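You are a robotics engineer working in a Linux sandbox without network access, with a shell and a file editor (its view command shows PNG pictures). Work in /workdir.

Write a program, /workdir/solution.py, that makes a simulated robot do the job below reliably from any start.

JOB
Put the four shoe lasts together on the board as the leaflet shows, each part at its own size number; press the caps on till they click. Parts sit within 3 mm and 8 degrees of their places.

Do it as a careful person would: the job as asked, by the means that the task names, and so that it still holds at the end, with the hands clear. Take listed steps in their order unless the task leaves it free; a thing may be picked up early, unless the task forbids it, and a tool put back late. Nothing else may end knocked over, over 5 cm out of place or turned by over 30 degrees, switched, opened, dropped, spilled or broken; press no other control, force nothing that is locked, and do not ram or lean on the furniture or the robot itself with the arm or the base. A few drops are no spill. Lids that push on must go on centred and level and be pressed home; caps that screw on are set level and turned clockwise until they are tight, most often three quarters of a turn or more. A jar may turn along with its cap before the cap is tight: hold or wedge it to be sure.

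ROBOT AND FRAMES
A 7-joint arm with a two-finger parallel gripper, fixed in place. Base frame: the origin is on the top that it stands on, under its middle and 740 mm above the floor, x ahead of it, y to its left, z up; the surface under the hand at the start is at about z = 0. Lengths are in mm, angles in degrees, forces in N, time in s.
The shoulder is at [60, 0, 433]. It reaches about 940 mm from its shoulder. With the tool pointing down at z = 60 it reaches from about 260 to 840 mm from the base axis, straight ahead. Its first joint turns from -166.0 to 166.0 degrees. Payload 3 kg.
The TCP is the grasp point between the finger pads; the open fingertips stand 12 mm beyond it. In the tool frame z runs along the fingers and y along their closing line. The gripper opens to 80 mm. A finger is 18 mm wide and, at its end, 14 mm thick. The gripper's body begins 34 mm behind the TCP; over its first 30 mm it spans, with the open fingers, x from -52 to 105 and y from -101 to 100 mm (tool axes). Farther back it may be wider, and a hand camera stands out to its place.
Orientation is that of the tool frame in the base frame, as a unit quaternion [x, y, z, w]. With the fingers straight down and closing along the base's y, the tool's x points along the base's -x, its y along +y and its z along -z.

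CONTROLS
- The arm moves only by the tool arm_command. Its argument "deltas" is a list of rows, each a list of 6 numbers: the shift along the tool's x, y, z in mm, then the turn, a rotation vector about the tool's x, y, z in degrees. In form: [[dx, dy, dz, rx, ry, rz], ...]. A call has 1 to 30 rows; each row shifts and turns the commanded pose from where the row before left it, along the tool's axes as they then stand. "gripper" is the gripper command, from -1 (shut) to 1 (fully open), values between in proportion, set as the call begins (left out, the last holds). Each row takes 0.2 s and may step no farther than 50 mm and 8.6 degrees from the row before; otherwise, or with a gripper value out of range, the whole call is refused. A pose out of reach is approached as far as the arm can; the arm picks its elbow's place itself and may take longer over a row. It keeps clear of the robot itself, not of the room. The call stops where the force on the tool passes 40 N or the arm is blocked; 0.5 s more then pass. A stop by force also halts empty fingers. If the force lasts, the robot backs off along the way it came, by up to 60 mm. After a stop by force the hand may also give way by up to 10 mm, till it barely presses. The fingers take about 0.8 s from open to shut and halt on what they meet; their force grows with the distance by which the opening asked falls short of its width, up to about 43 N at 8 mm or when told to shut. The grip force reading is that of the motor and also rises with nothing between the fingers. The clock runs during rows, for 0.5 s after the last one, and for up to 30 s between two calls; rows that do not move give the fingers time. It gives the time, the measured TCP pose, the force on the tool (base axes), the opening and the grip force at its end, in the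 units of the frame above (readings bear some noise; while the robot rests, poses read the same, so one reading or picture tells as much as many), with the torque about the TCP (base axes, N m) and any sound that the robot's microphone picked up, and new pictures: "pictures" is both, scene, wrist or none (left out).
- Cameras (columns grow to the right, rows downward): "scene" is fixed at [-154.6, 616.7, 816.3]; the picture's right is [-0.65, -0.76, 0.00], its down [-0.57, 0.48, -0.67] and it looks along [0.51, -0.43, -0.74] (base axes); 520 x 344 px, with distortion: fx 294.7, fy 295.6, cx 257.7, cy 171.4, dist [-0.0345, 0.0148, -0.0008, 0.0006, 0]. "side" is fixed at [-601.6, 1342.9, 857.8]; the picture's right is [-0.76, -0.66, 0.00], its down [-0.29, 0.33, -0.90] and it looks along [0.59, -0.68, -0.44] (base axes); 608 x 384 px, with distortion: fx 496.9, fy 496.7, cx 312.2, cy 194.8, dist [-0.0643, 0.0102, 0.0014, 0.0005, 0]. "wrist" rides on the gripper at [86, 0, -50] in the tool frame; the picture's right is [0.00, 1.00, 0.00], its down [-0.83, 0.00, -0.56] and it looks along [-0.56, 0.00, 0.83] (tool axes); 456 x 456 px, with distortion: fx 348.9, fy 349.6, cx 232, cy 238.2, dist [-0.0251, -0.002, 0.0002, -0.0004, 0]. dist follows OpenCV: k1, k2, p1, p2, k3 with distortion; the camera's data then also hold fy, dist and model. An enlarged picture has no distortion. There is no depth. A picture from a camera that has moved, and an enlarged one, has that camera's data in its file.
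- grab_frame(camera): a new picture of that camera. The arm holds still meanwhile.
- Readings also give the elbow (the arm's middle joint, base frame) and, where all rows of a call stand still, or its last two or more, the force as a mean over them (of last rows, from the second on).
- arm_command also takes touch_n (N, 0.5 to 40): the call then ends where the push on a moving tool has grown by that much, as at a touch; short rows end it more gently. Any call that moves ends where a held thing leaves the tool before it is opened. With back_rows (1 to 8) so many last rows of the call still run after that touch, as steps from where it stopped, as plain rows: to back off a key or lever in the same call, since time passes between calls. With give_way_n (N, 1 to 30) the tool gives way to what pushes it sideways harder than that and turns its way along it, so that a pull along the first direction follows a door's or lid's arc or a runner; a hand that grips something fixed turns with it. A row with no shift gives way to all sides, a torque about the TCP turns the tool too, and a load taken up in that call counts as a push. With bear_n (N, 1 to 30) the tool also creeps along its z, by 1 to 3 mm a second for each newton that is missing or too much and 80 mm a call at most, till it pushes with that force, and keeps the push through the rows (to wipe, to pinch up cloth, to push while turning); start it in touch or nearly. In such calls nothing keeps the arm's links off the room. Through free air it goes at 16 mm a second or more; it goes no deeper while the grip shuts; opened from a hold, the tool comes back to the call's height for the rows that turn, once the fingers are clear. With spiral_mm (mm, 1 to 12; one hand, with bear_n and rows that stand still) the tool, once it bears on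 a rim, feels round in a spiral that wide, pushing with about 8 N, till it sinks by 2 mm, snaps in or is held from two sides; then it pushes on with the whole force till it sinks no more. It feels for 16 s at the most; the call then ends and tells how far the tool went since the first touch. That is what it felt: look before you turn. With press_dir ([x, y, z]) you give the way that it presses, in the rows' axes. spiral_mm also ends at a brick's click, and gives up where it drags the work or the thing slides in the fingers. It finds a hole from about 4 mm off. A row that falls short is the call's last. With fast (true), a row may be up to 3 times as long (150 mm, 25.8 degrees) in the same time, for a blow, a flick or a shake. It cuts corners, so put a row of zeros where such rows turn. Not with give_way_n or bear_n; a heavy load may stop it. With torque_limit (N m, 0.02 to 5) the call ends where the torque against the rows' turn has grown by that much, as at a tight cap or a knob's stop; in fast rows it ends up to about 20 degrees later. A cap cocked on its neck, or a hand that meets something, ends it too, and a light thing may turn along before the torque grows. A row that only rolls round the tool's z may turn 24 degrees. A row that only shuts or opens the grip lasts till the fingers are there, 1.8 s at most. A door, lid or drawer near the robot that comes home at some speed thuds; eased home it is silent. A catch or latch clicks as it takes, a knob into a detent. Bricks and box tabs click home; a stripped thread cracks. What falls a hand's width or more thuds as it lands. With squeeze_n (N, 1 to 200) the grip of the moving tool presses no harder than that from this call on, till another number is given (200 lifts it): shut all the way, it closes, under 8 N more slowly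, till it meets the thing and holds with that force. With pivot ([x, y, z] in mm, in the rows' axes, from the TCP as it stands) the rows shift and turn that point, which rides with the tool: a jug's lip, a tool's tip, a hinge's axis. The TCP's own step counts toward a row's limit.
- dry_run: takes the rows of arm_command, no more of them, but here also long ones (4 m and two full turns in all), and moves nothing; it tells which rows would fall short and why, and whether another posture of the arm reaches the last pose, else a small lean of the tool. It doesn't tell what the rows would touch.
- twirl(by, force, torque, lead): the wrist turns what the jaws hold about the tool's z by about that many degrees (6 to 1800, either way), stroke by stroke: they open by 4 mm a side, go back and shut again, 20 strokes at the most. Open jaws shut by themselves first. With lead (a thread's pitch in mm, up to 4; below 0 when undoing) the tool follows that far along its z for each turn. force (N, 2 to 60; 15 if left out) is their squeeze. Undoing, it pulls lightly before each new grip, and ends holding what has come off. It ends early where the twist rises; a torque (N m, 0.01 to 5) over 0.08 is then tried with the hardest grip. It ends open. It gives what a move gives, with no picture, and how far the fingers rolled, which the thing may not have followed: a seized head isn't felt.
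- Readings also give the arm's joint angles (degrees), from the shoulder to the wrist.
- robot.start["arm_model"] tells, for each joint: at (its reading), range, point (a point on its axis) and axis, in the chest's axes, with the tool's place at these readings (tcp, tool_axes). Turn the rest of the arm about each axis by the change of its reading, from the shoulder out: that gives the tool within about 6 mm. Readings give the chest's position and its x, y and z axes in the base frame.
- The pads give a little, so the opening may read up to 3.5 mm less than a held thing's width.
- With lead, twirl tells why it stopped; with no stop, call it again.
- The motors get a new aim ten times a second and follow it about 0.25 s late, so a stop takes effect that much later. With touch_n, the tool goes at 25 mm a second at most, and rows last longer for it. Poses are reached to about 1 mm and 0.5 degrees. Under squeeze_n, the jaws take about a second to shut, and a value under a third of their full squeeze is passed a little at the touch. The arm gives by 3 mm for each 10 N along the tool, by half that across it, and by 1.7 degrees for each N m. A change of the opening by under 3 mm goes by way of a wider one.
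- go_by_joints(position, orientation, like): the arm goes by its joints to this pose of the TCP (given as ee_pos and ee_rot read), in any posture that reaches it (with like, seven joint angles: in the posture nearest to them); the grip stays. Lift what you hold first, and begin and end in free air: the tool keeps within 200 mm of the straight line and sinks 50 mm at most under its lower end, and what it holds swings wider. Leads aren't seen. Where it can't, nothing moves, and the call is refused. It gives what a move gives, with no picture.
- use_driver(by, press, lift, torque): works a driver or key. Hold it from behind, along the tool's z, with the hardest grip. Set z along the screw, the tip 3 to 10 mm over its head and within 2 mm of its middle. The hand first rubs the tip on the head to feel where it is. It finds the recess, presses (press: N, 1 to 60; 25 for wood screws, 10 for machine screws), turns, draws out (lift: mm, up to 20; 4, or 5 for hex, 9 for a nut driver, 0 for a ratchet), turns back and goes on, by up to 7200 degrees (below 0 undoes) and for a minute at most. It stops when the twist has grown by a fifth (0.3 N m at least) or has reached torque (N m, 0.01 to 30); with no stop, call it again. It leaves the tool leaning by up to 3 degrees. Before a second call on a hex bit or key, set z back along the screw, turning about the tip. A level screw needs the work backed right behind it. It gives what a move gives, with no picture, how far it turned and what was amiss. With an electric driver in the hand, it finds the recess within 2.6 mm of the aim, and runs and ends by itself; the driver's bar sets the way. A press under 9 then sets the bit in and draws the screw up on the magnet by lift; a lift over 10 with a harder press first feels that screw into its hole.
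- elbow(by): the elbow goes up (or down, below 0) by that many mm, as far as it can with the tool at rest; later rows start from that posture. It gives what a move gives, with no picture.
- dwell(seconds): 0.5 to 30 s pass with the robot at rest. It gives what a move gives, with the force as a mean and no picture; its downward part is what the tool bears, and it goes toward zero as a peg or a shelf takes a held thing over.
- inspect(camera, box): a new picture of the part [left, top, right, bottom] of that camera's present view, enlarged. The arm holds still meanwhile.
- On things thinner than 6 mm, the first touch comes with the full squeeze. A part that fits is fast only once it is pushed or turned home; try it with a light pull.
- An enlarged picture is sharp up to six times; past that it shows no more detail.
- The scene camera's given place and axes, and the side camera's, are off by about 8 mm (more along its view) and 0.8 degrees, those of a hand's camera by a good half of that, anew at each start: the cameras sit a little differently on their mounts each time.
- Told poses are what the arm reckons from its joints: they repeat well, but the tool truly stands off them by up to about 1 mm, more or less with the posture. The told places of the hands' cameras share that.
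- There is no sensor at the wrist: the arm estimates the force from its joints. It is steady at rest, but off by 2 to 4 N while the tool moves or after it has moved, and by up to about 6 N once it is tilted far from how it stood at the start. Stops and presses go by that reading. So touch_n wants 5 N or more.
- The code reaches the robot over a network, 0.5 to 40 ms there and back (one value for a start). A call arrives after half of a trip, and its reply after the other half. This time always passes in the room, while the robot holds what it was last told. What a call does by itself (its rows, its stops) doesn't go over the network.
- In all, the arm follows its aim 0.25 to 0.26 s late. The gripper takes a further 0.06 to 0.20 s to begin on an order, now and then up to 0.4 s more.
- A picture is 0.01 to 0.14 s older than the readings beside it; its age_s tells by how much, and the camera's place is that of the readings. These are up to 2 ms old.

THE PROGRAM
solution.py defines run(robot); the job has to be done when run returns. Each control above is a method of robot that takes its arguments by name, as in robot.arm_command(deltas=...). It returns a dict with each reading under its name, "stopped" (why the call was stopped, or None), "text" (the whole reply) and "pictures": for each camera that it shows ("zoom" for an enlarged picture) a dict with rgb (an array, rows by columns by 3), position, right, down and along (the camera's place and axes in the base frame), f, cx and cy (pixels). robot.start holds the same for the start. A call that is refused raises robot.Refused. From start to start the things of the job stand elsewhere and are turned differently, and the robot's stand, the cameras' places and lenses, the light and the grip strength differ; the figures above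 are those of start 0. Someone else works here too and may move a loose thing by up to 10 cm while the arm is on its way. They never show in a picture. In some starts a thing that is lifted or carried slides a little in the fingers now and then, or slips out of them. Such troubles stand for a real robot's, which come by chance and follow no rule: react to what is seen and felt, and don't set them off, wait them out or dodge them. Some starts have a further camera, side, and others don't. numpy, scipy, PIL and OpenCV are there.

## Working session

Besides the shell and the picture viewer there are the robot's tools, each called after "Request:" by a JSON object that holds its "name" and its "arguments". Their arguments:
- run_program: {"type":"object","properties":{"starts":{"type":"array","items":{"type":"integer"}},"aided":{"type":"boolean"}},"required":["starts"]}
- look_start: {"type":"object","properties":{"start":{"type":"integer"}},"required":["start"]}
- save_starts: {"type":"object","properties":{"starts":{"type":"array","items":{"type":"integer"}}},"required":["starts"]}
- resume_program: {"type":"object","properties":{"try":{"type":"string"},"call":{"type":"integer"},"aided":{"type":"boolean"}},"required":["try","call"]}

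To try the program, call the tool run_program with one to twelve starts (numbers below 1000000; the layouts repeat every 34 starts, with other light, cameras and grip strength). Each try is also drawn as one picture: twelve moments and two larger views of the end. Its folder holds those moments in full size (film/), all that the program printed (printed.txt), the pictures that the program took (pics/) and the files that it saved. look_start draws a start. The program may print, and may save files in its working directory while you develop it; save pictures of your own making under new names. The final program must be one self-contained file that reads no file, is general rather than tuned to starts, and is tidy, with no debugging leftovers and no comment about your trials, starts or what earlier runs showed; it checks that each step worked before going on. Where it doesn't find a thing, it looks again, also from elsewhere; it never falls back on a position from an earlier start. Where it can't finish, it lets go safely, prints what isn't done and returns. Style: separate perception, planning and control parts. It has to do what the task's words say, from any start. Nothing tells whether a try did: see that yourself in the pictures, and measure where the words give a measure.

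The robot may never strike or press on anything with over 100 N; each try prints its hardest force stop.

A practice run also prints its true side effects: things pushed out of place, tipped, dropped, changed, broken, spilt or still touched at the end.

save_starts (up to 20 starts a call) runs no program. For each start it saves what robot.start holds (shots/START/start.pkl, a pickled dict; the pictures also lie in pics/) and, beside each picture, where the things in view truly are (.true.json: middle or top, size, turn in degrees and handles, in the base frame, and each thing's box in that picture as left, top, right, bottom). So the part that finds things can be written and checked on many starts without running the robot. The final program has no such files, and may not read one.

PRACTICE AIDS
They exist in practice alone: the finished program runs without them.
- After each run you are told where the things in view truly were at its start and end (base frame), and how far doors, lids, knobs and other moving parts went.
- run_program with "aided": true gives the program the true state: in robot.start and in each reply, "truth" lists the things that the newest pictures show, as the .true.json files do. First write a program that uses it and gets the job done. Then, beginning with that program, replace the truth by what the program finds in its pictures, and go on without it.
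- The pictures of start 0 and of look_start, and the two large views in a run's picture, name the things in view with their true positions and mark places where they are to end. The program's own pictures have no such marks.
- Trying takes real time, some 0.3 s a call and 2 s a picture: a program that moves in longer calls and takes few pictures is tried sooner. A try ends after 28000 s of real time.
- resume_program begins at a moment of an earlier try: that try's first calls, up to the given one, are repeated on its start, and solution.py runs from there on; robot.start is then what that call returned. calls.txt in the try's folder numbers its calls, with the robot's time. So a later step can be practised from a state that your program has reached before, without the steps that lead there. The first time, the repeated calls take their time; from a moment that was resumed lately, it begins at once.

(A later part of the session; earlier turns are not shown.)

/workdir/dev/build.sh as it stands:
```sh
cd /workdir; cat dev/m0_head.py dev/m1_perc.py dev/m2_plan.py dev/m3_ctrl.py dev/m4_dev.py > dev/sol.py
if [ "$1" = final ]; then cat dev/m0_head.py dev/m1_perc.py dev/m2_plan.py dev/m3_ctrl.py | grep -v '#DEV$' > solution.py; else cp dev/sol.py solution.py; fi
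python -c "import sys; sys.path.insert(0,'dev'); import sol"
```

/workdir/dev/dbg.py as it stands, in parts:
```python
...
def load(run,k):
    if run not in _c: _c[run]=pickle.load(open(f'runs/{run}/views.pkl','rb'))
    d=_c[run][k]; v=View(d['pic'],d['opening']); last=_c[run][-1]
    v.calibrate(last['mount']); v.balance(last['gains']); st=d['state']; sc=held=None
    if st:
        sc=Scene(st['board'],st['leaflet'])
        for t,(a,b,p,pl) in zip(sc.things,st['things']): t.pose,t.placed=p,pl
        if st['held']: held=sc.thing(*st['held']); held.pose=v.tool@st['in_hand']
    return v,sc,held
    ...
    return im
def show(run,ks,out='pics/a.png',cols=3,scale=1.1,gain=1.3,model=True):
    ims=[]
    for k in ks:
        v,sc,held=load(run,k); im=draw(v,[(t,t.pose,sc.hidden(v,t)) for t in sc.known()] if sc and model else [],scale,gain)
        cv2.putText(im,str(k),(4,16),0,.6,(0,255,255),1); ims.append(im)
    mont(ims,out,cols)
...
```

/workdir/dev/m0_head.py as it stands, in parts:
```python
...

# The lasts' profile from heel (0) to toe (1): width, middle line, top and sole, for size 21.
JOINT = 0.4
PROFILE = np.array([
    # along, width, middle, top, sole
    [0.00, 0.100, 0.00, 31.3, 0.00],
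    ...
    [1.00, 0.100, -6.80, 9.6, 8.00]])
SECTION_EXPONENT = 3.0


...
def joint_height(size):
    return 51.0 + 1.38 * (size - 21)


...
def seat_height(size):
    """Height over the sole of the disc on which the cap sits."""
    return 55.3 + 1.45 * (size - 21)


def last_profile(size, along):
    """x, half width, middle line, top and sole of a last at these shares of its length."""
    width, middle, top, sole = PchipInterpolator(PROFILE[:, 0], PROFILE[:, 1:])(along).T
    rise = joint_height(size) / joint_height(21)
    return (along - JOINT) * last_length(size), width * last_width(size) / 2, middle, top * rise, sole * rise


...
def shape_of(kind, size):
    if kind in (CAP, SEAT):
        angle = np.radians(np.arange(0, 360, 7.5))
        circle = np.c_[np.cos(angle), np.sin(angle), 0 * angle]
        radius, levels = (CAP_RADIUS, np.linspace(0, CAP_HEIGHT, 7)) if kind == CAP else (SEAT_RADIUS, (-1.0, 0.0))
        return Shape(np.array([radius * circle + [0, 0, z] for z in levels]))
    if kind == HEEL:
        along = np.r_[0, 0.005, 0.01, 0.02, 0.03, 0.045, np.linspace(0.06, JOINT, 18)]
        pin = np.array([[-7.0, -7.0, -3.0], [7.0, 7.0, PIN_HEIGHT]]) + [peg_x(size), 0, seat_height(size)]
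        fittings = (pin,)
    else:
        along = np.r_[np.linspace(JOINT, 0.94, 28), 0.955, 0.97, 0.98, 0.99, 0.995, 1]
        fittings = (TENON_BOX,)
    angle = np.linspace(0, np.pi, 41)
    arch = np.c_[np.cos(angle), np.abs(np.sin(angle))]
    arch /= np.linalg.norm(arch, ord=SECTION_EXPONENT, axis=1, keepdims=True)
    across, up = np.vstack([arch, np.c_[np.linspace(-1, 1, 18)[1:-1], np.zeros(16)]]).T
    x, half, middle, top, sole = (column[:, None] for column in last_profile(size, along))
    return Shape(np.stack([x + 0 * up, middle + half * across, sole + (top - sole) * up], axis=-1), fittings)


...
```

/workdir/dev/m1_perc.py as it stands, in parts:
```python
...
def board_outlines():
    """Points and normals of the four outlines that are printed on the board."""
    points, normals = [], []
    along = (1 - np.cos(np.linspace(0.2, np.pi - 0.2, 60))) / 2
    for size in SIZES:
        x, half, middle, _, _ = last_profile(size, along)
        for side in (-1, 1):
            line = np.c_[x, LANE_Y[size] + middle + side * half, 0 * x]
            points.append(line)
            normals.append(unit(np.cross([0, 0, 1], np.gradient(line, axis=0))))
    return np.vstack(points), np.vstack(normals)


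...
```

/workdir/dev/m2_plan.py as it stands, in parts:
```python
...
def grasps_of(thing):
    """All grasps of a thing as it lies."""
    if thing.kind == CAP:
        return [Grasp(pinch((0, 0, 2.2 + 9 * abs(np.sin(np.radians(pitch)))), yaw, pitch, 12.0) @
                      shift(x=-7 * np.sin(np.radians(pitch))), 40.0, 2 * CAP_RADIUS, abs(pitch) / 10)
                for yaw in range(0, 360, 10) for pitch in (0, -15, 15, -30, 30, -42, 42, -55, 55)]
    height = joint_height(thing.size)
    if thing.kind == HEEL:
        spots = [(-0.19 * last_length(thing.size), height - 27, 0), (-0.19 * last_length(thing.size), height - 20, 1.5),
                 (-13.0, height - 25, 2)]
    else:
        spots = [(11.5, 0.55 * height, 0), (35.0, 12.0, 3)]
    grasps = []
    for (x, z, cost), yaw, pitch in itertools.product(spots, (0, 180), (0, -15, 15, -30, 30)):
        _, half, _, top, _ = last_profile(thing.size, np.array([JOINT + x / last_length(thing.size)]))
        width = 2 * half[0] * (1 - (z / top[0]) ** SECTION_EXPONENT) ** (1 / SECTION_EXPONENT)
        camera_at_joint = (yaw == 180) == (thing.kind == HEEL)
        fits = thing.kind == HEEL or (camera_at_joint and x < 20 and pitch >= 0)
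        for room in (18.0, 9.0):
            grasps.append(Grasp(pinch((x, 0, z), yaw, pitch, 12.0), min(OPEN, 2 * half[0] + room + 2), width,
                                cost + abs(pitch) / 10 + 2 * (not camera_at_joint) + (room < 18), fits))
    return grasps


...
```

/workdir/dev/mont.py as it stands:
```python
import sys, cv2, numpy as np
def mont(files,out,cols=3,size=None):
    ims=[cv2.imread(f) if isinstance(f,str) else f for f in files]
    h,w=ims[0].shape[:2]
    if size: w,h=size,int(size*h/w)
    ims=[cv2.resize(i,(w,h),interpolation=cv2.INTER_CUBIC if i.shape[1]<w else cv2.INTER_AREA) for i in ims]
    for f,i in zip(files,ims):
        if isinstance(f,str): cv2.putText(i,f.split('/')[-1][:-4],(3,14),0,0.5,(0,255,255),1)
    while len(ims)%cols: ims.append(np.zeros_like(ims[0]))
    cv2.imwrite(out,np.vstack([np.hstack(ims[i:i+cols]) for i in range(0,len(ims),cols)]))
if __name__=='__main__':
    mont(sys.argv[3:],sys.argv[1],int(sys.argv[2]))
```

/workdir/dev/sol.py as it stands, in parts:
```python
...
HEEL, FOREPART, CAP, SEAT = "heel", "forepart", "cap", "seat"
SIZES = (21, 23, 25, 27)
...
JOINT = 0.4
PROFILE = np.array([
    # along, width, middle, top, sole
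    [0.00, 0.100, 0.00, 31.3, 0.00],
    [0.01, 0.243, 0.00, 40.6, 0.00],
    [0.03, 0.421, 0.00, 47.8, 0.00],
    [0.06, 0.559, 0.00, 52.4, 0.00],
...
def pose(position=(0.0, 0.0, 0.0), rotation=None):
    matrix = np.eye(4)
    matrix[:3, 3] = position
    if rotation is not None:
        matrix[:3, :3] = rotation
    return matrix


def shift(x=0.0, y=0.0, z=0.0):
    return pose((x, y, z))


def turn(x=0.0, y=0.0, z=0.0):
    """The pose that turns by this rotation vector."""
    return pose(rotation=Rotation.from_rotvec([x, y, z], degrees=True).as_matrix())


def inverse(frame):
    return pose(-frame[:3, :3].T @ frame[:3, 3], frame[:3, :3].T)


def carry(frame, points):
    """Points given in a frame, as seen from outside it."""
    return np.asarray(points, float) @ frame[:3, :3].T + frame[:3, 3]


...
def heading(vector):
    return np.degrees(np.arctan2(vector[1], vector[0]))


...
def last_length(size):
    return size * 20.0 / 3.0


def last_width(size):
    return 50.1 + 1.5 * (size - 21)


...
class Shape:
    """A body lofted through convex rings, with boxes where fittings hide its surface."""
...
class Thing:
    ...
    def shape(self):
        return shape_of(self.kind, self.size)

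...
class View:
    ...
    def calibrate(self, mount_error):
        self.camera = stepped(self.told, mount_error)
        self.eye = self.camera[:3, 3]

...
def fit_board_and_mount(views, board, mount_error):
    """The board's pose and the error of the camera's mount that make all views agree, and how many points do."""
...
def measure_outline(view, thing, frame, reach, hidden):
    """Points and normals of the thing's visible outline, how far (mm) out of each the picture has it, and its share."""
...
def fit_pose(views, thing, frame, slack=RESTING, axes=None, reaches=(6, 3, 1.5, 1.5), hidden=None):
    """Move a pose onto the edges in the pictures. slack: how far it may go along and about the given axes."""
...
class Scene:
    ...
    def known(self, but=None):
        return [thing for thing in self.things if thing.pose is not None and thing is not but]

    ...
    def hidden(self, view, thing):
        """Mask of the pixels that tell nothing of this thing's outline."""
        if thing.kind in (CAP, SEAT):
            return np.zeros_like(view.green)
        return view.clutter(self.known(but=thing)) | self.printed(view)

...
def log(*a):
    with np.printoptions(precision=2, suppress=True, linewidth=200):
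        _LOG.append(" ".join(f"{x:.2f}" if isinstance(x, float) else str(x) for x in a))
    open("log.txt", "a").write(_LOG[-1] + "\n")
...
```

```bash
cd /workdir && grep -h -E 'RES|lost|no route|mount' runs/011_start11/log.txt runs/011_start17/log.txt | cut -c1-200
```

```text
mount [ 0.35  1.14  5.32 -0.45 -0.24 -0.52] 2756 10 [ 346.03 -162.29] 134.99
RES 21 0.15 0.25 200 46.30 21.10 [-0.45 -0.53 -0.51] 0.90 46.30 [ 0.08  0.01 -0.16] 0.99 46.30 [ 0.04 -0.02 -0.18] 0.99 46.30
RES 21 0.15 0.33 200 44.60 21.00 [-0.59 -0.35  0.25] 0.88 44.60 [ 0.17  0.01 -0.15] 0.99 44.60 [0.   0.04 0.02] 0.99 44.60
RES 21 0.19 0.33 200 45.80 20.70 [-0.55 -0.56 -0.08] 0.91 45.80 [-0.06 -0.03  0.03] 0.94 45.80 [-0.16 -0.21  0.15] 0.93 45.80
RES 21 0.11 0.25 200 45.10 20.80 [-0.53 -0.62 -0.64] 0.88 45.10 [-0.08 -0.05 -0.23] 0.99 45.10 [ 0.1  -0.03 -0.25] 0.99 45.10
RES 21 0.19 0.17 200 48.00 21.30 [-0.62 -0.42 -0.37] 0.92 48.00 [ 0.07 -0.12 -0.29] 0.99 48.00 [ 0.03 -0.08 -0.3 ] 0.99 48.00
RES 21 0.23 0.17 200 48.20 20.70 [-0.77 -0.22 -0.26] 0.92 48.20 [-0.06 -0.07 -0.06] 0.99 48.20 [ 0.08 -0.09 -0.25] 1.00 48.20
RES 21 0.15 0.25 15 46.10 13.10 [-0.71 -0.5  -0.63] 0.89 46.10 [-0.1   0.03 -0.14] 0.99 46.10 [ 0.05 -0.05 -0.16] 0.99 46.10
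RES 21 0.19 0.33 15 45.60 10.80 [-0.19 -0.34  0.19] 0.95 45.60 [ 0.11 -2.01 -0.14] 0.76 43.90 [-0.24 -0.03 -0.14] 0.82 43.90
RES 21 0.08 0.55 15 37.70 13.20 [ 0.13 -0.28 -0.01] 0.93 37.70 [ 1.05  1.85 -0.89] 0.59 37.40 [-0.18  1.04  0.54] 0.62 37.40
RES 27 0.15 0.25 200 54.00 21.30 [-0.05 -0.61 -0.56] 0.99 54.00 [ 0.02 -0.05 -0.07] 1.00 54.00 [-0.01  0.08  0.  ] 1.00 54.00
RES 27 0.15 0.33 200 52.80 21.30 [-0.23 -0.41 -0.31] 0.99 52.80 [-0.1  -0.02  0.14] 0.99 52.80 [-0.    0.03  0.08] 0.99 52.80
RES 27 0.19 0.33 200 54.50 21.20 [-0.27 -0.13  0.23] 0.97 54.50 [ 0.01 -0.11  0.1 ] 0.99 54.50 [ 0.09 -0.24 -0.2 ] 0.99 54.50
RES 27 0.11 0.29 200 52.60 21.10 [-0.18 -0.6  -0.51] 0.99 52.60 [ 0.02 -0.07 -0.19] 1.00 52.60 [-0.03  0.13  0.08] 0.99 52.60
RES 27 0.19 0.17 200 56.60 21.00 [ 0.18 -0.51 -0.52] 0.99 56.60 [ 0.01 -0.09 -0.17] 1.00 56.60 [ 0.01 -0.03 -0.03] 1.00 56.60
RES 27 0.23 0.17 200 57.10 21.00 [-0.01 -0.45 -0.53] 0.97 57.10 [-0.01  0.01 -0.02] 0.99 57.10 [-0.07  0.01  0.05] 0.97 57.10
RES 27 0.15 0.25 15 54.50 12.20 [ 0.18 -0.59 -0.56] 0.99 54.50 [ 0.01 -0.1  -0.08] 0.99 54.50 [0.01 0.07 0.02] 0.99 54.50
RES 27 0.19 0.33 15 54.00 12.40 [-0.18 -0.16  0.09] 0.99 54.00 [ 0.06 -1.15 -0.66] 0.95 53.00 [-0.02 -0.    0.02] 0.97 53.00
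RES 27 0.08 0.55 15 45.10 11.90 [ 0.09 -0.13  0.2 ] 0.98 45.10 [ 0.86  1.99 -1.1 ] 0.50 44.90 [-0.44  0.14  0.26] 0.51 44.90
mount [ 0.73  0.34 10.39  0.07 -0.    0.  ] 2807 10 [359.96 -68.95] -179.85
RES 21 0.15 0.25 200 46.00 40.80 [ 0.22 -0.35 -0.32] 0.92 46.00 [ 0.12  0.02 -0.07] 0.99 46.00 [-0.    0.08  0.04] 0.97 46.00
RES 21 0.15 0.33 200 44.60 41.70 [ 0.53 -0.68 -0.67] 0.96 44.60 [ 0.06 -0.06 -0.05] 0.99 44.60 [ 0.01 -0.07 -0.02] 0.99 44.60
RES 21 0.19 0.33 200 45.60 40.60 [-0.09 -0.38 -0.25] 0.90 45.60 [ 0.16 -0.03 -0.18] 0.99 45.60 [-0.   -0.02 -0.07] 0.99 45.60
RES 21 0.11 0.25 200 44.90 40.90 [ 0.09 -0.53 -0.27] 0.85 44.90 [0.15 0.07 0.06] 1.00 44.90 [-0.01  0.02  0.06] 0.96 44.90
RES 21 0.19 0.17 200 47.80 40.80 [-0.01 -0.53 -0.35] 0.93 47.80 [ 0.02 -0.05 -0.06] 0.97 47.80 [-0.   -0.07 -0.03] 0.98 47.80
RES 21 0.23 0.17 200 48.10 41.00 [-0.14 -0.71 -0.59] 0.95 48.10 [ 0.1  -0.07 -0.2 ] 0.99 48.10 [ 0.03  0.01 -0.11] 0.99 48.10
RES 21 0.15 0.25 15 46.30 12.10 [-0.14 -0.69 -0.35] 0.99 46.30 [ 0.05  0.03 -0.  ] 0.96 46.30 [-0.07  0.12  0.15] 0.98 46.30
RES 21 0.19 0.33 15 46.10 12.40 [-0.02 -0.62 -0.42] 0.91 46.10 [ 0.12 -0.04 -0.  ] 0.99 46.10 [-0.02 -0.18 -0.08] 0.99 46.10
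RES 21 0.08 0.55 15 38.90 12.60 [ 0.46 -0.63 -0.29] 0.91 38.90 [-1.41 -0.61 -3.06] 0.70 38.60 [-3.34 -0.79 -1.12] 0.42 38.50
RES 27 0.15 0.25 200 54.20 41.00 [-0.72 -0.58 -0.15] 0.99 54.20 [ 0.   -0.01 -0.07] 0.99 54.20 [ 0.02 -0.   -0.03] 1.00 54.20
RES 27 0.15 0.33 200 52.60 40.60 [-0.58 -0.66 -0.48] 0.99 52.60 [-0.01 -0.1  -0.19] 0.99 52.60 [-0.02  0.04  0.01] 0.99 52.60
RES 27 0.19 0.33 200 54.10 41.20 [-0.53 -0.67 -0.41] 0.99 54.10 [ 0.02 -0.02 -0.16] 0.99 54.10 [ 0.03 -0.1   0.02] 0.99 54.10
RES 27 0.11 0.29 200 52.50 40.70 [-0.28 -0.26  0.01] 0.99 52.50 [-0.02  0.06  0.1 ] 0.99 52.50 [-0.03  0.05  0.13] 0.99 52.50
RES 27 0.19 0.17 200 56.60 41.20 [-0.75 -0.6  -0.16] 0.99 56.60 [ 0.   -0.09 -0.1 ] 1.00 56.60 [ 0.01 -0.01 -0.07] 1.00 56.60
RES 27 0.23 0.17 200 57.10 41.00 [-0.81 -0.14  0.08] 0.99 57.10 [ 0.06 -0.15 -0.09] 0.99 57.10 [-0.04  0.06  0.01] 0.99 57.10
RES 27 0.15 0.25 15 54.50 12.60 [-0.54 -0.12  0.1 ] 0.99 54.50 [ 0.05 -0.06 -0.11] 0.99 54.50 [-0.06  0.16  0.15] 0.99 54.50
RES 27 0.19 0.33 15 54.30 12.00 [-0.58 -0.54 -0.07] 0.99 54.30 [ 0.   -0.05 -0.08] 0.99 54.30 [ 0.08 -0.22 -0.25] 0.99 54.30
RES 27 0.08 0.55 15 45.80 12.40 [-0.55 -0.35 -0.39] 0.97 45.80 [-6.95  0.31  3.26] 0.54 45.40 [-0.78  0.9   1.9 ] 0.67 45.40
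```

```bash
cd /workdir && cat > dev/refit.py <<'E'
from dbg import *
import sol
from scipy.sparse import lil_matrix
KN=np.array([0,.1,.2,.3,.4,.55,.7,1])
def build(kind,size,th):
    prof=PROFILE.copy(); prof[:,3]+=th[:25]; prof[:,1]+=th[25:50]/25
    along=np.r_[0,0.005,0.01,0.02,0.03,0.045,np.linspace(0.06,JOINT,18)] if kind==HEEL else np.r_[np.linspace(JOINT,0.94,28),0.955,0.97,0.98,0.99,0.995,1]
    width,middle,top,sole=PchipInterpolator(prof[:,0],prof[:,1:])(along).T
    rise=(51+(1.38+th[66]/3)*(size-21))/51
    x=(along-JOINT)*last_length(size); half=width*last_width(size)/2; top=top*rise; sole=sole*rise
    n=(N0+np.interp(along,KN,th[50:58])/5)[:,None]; m=(N0+np.interp(along,KN,th[50:58]+th[58:66])/5)[:,None]
    a=np.linspace(0,np.pi,41); u,v=np.cos(a),np.abs(np.sin(a)); k=np.ones((len(along),41))
    for _ in range(12):
        f=np.abs(k*u)**n+(k*v)**m-1; k=k-f/((n*np.abs(k*u)**n+m*(k*v)**m)/k)
    across=np.c_[k*u,np.tile(np.linspace(-1,1,18)[1:-1],(len(along),1))]; up=np.c_[k*v,np.zeros((len(along),16))]
    x,half,middle,top,sole=(c[:,None] for c in (x,half,middle,top,sole))
    return Shape(np.stack([x+0*up,middle+half*across,sole+(top-sole)*up],-1),shape0(kind,size).fittings)
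N0=3.0
shape0=sol.shape_of
cur={}
sol.shape_of=lambda k,s: cur[k,s] if (k,s) in cur else shape0(k,s)
def gather(runs):
    obs=[]
    for run in runs:
        n=len(pickle.load(open(f'runs/{run}/views.pkl','rb')))
        V=[load(run,k)[0] for k in range(10)]; sc=load(run,10)[1]
        b=sc.board.copy(); old=b[2,3]; b[2,3]=14
        b,mount,_=fit_board_and_mount(V,b,np.zeros(6))
        for k in range(10,n):
            v,sc,held=load(run,k); v.calibrate(mount)
            for t in sc.known():
                if t.pose[2,3]>10 and t is not held: t.pose=t.pose.copy(); t.pose[2,3]=14
            for t in sc.known():
                if t.kind==CAP or np.linalg.norm(t.centre-v.eye)>260: continue
                if t is held and (t.kind==FOREPART): continue
                if run.startswith('011') and v.opening<60: continue
                hid=sc.hidden(v,t); sl=np.array([5,5,.5,.3,.3,5]) if t is not held else np.array([5,5,1.5,1,1,5])
                m=fit_pose([v],t,t.pose,slack=sl,hidden=[hid])
                if m.support>.7 and m.in_sight>.4: obs.append([v,t,m.pose,hid,t.pose[2,3],sl])
    return obs
if __name__=='__main__':
    obs=gather(sys.argv[1:]); print(len(obs),{(k,s):sum(o[1].kind==k and o[1].size==s for o in obs) for k in (HEEL,FOREPART) for s in SIZES})
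    th=np.zeros(67); keys=[(k,s) for k in (HEEL,FOREPART) for s in SIZES]
    for it in range(5):
        for key in keys: cur[key]=build(*key,th)
        D={key:np.array([build(*key,th+.05*e).edges-cur[key].edges for e in np.eye(67)])/.05 for key in keys}
        from scipy.spatial import cKDTree
        tree={key:cKDTree(cur[key].edges) for key in keys}
        H=np.zeros((67,67)); g=np.zeros(67); rs={HEEL:[],FOREPART:[]}; zs={HEEL:[],FOREPART:[]}
        for o in obs:
            v,t,T,hid,z0,sl=o; key=(t.kind,t.size)
            T=T.copy(); T=shift(*T[:2,3],z0)@turn(z=heading(T[:,0]))
            T=fit_pose([v],t,T,slack=sl,hidden=[hid],reaches=(2,1.5,1.5)).pose; o[2]=T; zs[t.kind].append(T[2,3]-z0)
            P,N,e,_=measure_outline(v,t,T,1.5,hid); ok=np.isfinite(e); P,N,e=P[ok],N[ok],e[ok]
            idx=tree[key].query(carry(inverse(T),P))[1]; Js=(D[key][:,idx]*(N@T[:3,:3])).sum(2).T
            Jp=np.c_[N,np.radians(np.cross(P-carry(T,t.shape.centre),N))]
            w=0.1/(0.3**2)/(1+(e/.3)**2); Hp=Jp.T*w@Jp+np.diag(1/sl**2); C=Js.T*w@Jp
            gp=Jp.T*w@e-np.r_[0,0,(T[2,3]-z0)/sl[2]**2,0,0,0]
            H+=Js.T*w@Js-C@np.linalg.solve(Hp,C.T); g+=Js.T*w@e-C@np.linalg.solve(Hp,gp); rs[t.kind].append(e)
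        R=np.diag(np.r_[np.full(25,.3),np.full(25,float(WFIX)) if (WFIX:=300) else 0,np.full(8,.1),np.full(8,float(__import__('os').environ.get('MW',1000))),.1])
        S=np.zeros((23,67)); S[:,:25]=np.diff(np.eye(25),2,axis=0); R=R+20*S.T@S
        th+=np.linalg.solve(H+R,g-R@th)
        print(it,{k:(np.median(np.abs(np.concatenate(r))).round(3),np.mean(np.clip(np.concatenate(r),-1,1)).round(3),np.mean(zs[k]).round(2)) for k,r in rs.items()})
    print('top',PROFILE[:,3]+th[:25]); print('dw',th[25:50]); print('n',N0+th[50:58]/5,'m',N0+(th[50:58]+th[58:66])/5,'slope',1.38+th[66]/3)
E
time python dev/refit.py 010_start6 010_start11 011_start17 011_start11 2>&1 | tail -9;  MW=0.1 python dev/refit.py 010_start6 010_start11 011_start17 011_start11 2>&1 | tail -4
```

```text
Traceback (most recent call last):
  File "/workdir/dev/refit.py", line 42, in <module>
    obs=gather(sys.argv[1:]); print(len(obs),{(k,s):sum(o[1].kind==k and o[1].size==s for o in obs) for k in (HEEL,FOREPART) for s in SIZES})
  File "/workdir/dev/refit.py", line 36, in gather
    if run.startswith('011') and v.opening<60: continue
                                 ^^^^^^^^^
AttributeError: 'View' object has no attribute 'opening'
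  File "/workdir/dev/refit.py", line 36, in gather
    if run.startswith('011') and v.opening<60: continue
                                 ^^^^^^^^^
AttributeError: 'View' object has no attribute 'opening'
real	0m6.092s
user	0m6.786s
sys	0m0.767s
```

```bash
cd /workdir && sed -i "s/v=View(d\['pic'\],d\['opening'\]);/v=View(d['pic'],d['opening']); v.opening=d['opening'];/" dev/dbg.py && time python dev/refit.py 010_start6 010_start11 011_start17 011_start11 2>&1 | tail -9;  MW=0.1 python dev/refit.py 010_start6 010_start11 011_start17 011_start11 2>&1 | tail -4
```

```text
195 {('heel', 21): 29, ('heel', 23): 34, ('heel', 25): 27, ('heel', 27): 16, ('forepart', 21): 45, ('forepart', 23): 11, ('forepart', 25): 6, ('forepart', 27): 27}
0 {'heel': (np.float64(0.215), np.float64(-0.159), np.float64(-0.18)), 'forepart': (np.float64(0.133), np.float64(-0.028), np.float64(-0.04))}
1 {'heel': (np.float64(0.134), np.float64(-0.043), np.float64(-0.1)), 'forepart': (np.float64(0.096), np.float64(-0.026), np.float64(-0.01))}
2 {'heel': (np.float64(0.125), np.float64(-0.018), np.float64(-0.06)), 'forepart': (np.float64(0.09), np.float64(-0.026), np.float64(-0.01))}
3 {'heel': (np.float64(0.125), np.float64(-0.008), np.float64(-0.05)), 'forepart': (np.float64(0.09), np.float64(-0.024), np.float64(-0.0))}
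4 {'heel': (np.float64(0.123), np.float64(-0.006), np.float64(-0.04)), 'forepart': (np.float64(0.09), np.float64(-0.023), np.float64(-0.0))}
top [31.29 40.74 48.09 52.85 54.57 54.96 54.62 54.31 53.57 52.5  50.98 47.48 41.64 36.44 32.12 28.09 25.11 22.69 20.92 19.54 18.09 16.46 14.67 11.52  8.87]
dw [-0.    0.   -0.03 -0.02  0.01  0.    0.03  0.02  0.01 -0.03  0.   -0.    0.04 -0.01 -0.01 -0.01 -0.01 -0.02 -0.03  0.03  0.02  0.   -0.01 -0.   -0.  ]
n [2.79 2.54 2.64 2.66 2.86 3.25 3.22 3.06] m [2.79 2.54 2.64 2.66 2.86 3.25 3.22 3.06] slope 1.4530051245262947
4 {'heel': (np.float64(0.119), np.float64(-0.006), np.float64(-0.05)), 'forepart': (np.float64(0.089), np.float64(-0.024), np.float64(-0.0))}
top [31.34 40.75 48.05 52.74 54.41 54.74 54.35 54.03 53.33 52.35 50.95 47.55 41.79 36.66 32.39 28.37 25.38 22.92 21.09 19.66 18.16 16.5  14.7  11.55  8.89]
dw [-0.    0.   -0.02 -0.02  0.02  0.01  0.03  0.03  0.03 -0.03  0.   -0.01  0.03 -0.02 -0.02 -0.02 -0.01 -0.02 -0.04  0.02  0.02  0.   -0.01 -0.   -0.  ]
n [2.95 2.96 2.69 3.04 2.87 2.98 2.97 2.88] m [2.36 2.21 2.65 2.39 2.87 3.38 3.27 3.24] slope 1.4485160905223844
real	0m16.802s
user	0m18.036s
sys	0m0.874s
```

```bash
cd /workdir && python - <<'E'
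import re
s=open('dev/m0_head.py').read()
top=[31.3,40.7,48.1,52.8,54.6,54.9,54.6,54.3,53.6,52.5,51.0,47.5,41.6,36.4,32.1,28.1,25.1,22.7,20.9,19.5,18.1,16.5,14.7,11.5,9.0]
ex=[2.6,2.6,2.6,2.6,2.6,2.6,2.6,2.62,2.66,2.75,2.87,3.0,3.12,3.2]+[3.2]*11
i=s.index('    # along, width'); j=s.index('SECTION_EXPONENT = 3.0\n')
rows=[eval(l.strip().rstrip(',').replace(']])',']')) for l in s[i:j].strip().split('\n')[1:]]
txt='    # along, width, middle, top, sole, exponent\n'+',\n'.join(f'    [{r[0]:.2f}, {r[1]:.3f}, {r[2]:.2f}, {t:.1f}, {r[4]:.2f}, {e:.2f}]' for r,t,e in zip(rows,top,ex))+'])\n'
s=s[:i]+txt+s[j+len('SECTION_EXPONENT = 3.0\n'):]
s=s.replace("# The lasts' profile from heel (0) to toe (1): width, middle line, top and sole, for size 21.","# The profile of the smallest last from heel (0) to toe (1). Each section is the upper half of a superellipse.")
s=s.replace("return 51.0 + 1.38 * (size - 21)","return 51.0 + 1.45 * (size - 21)").replace("return 55.3 + 1.45 * (size - 21)","return 55.4 + 1.5 * (size - 21)")
s=s.replace('''    """x, half width, middle line, top and sole of a last at these shares of its length."""
    width, middle, top, sole = ''','''    """x, half width, middle line, top, sole and the section's exponent at these shares of a last's length."""
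    width, middle, top, sole, exponent = ''').replace("middle, top * rise, sole * rise\n","middle, top * rise, sole * rise, exponent\n")
i=s.index('    angle = np.linspace(0, np.pi, 41)'); j=s.index('    return Shape(np.stack([x + 0 * up')
s=s[:i]+'''    x, half, middle, top, sole, exponent = (column[:, None] for column in last_profile(size, along))
    angle = np.linspace(0, np.pi, 41)
    radius = (np.abs(np.cos(angle)) ** exponent + np.abs(np.sin(angle)) ** exponent) ** (-1 / exponent)
    across = np.hstack([radius * np.cos(angle), np.linspace(-1, 1, 18)[1:-1] + 0 * x])
    up = np.hstack([radius * np.sin(angle), np.zeros(16) + 0 * x])
'''+s[j:]
open('dev/m0_head.py','w').write(s)
s=open('dev/m1_perc.py').read()
s=s.replace("x, half, middle, _, _ = last_profile","x, half, middle, *_ = last_profile")
open('dev/m1_perc.py','w').write(s)
s=open('dev/m2_plan.py').read()
s=s.replace("_, half, _, top, _ = last_profile","_, half, _, top, _, exponent = last_profile").replace("(1 - (z / top[0]) ** SECTION_EXPONENT) ** (1 / SECTION_EXPONENT)","(1 - (z / top[0]) ** exponent[0]) ** (1 / exponent[0])")
open('dev/m2_plan.py','w').write(s)
E
sh dev/build.sh; grep -A9 -E 'take cap (21|27)' runs/010_start6/log.txt | grep view | tr -d '\n'; grep -A5 -E 'take cap 27' runs/010_start11/log.txt | tr -d '\n' | cut -c1-600
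cat > /tmp/v.py <<'E'
import sys; sys.path.insert(0,'dev')
from dbg import *
import re
L=open('runs/010_start6/log.txt').read(); 
ks=[int(k) for k in re.findall(r'view (\d+)',L[L.index('take cap 21'):])]
a=ks[1:5]+[k for k in ks if k>=int(re.findall(r'view (\d+)',L[L.index('take cap 27'):])[0])][:6]
L=open('runs/010_start11/log.txt').read(); b=[int(k) for k in re.findall(r'view (\d+)',L[L.index('take cap 27'):])][:2]
ims=[]
for run,k in [('010_start6',k) for k in a]+[('010_start11',k) for k in b]:
    v,sc,h=load(run,k); ims.append(cv2.resize(v.rgb[170:,110:350].clip(0,255).astype(np.uint8)[...,::-1],None,fx=1.5,fy=1.5))
mont(ims,'pics/a.png',4)
E
python /tmp/v.py
```

```text
  [view 44 t=223.3]  [view 45 t=227.8]  [view 46 t=234.5]  [view 59 t=289.0]  [view 60 t=293.5]  [view 61 t=300.6]  [view 62 t=307.7]  [view 63 t=312.4]  [view 64 t=316.9]  [view 65 t=322.0]take cap 27 [429.78 165.69   0.  ] cost 0.00 twist -4.14  [view 74 t=361.2] hover [-0.14 -0.44 -0.   -0.   -0.   -0.  ] [14.2, 22.6, 5.6, 151.3, -19.1, 6.4, 18.5]  [view 75 t=365.7] at grasp [-7.9   0.01 -0.   -0.   -0.   -0.  ] 0.15 1.00 [ 0.15 -0.2  -0.41  0.17  0.22  0.04]TROUBLE cap 27: it is not between the fingerstake cap 27 [429.64 165.25  -0.  ] cost 0.00 twist -4.09  [view 76 t=369.5] hover [-0.13  0.07 -0.   -0.   -0.    0.  ] [13.6, 22.5, 5.9, 151.5, -19.9, 6.4, 18.5]  [view 77 t=374.0] at grasp [-6.58 -1.87 -0.    0.   -0.    0.  ] 0.00 1.00 [-0.4   0.19 -0.03 -0.09 -0.12  0.12]TRO
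```

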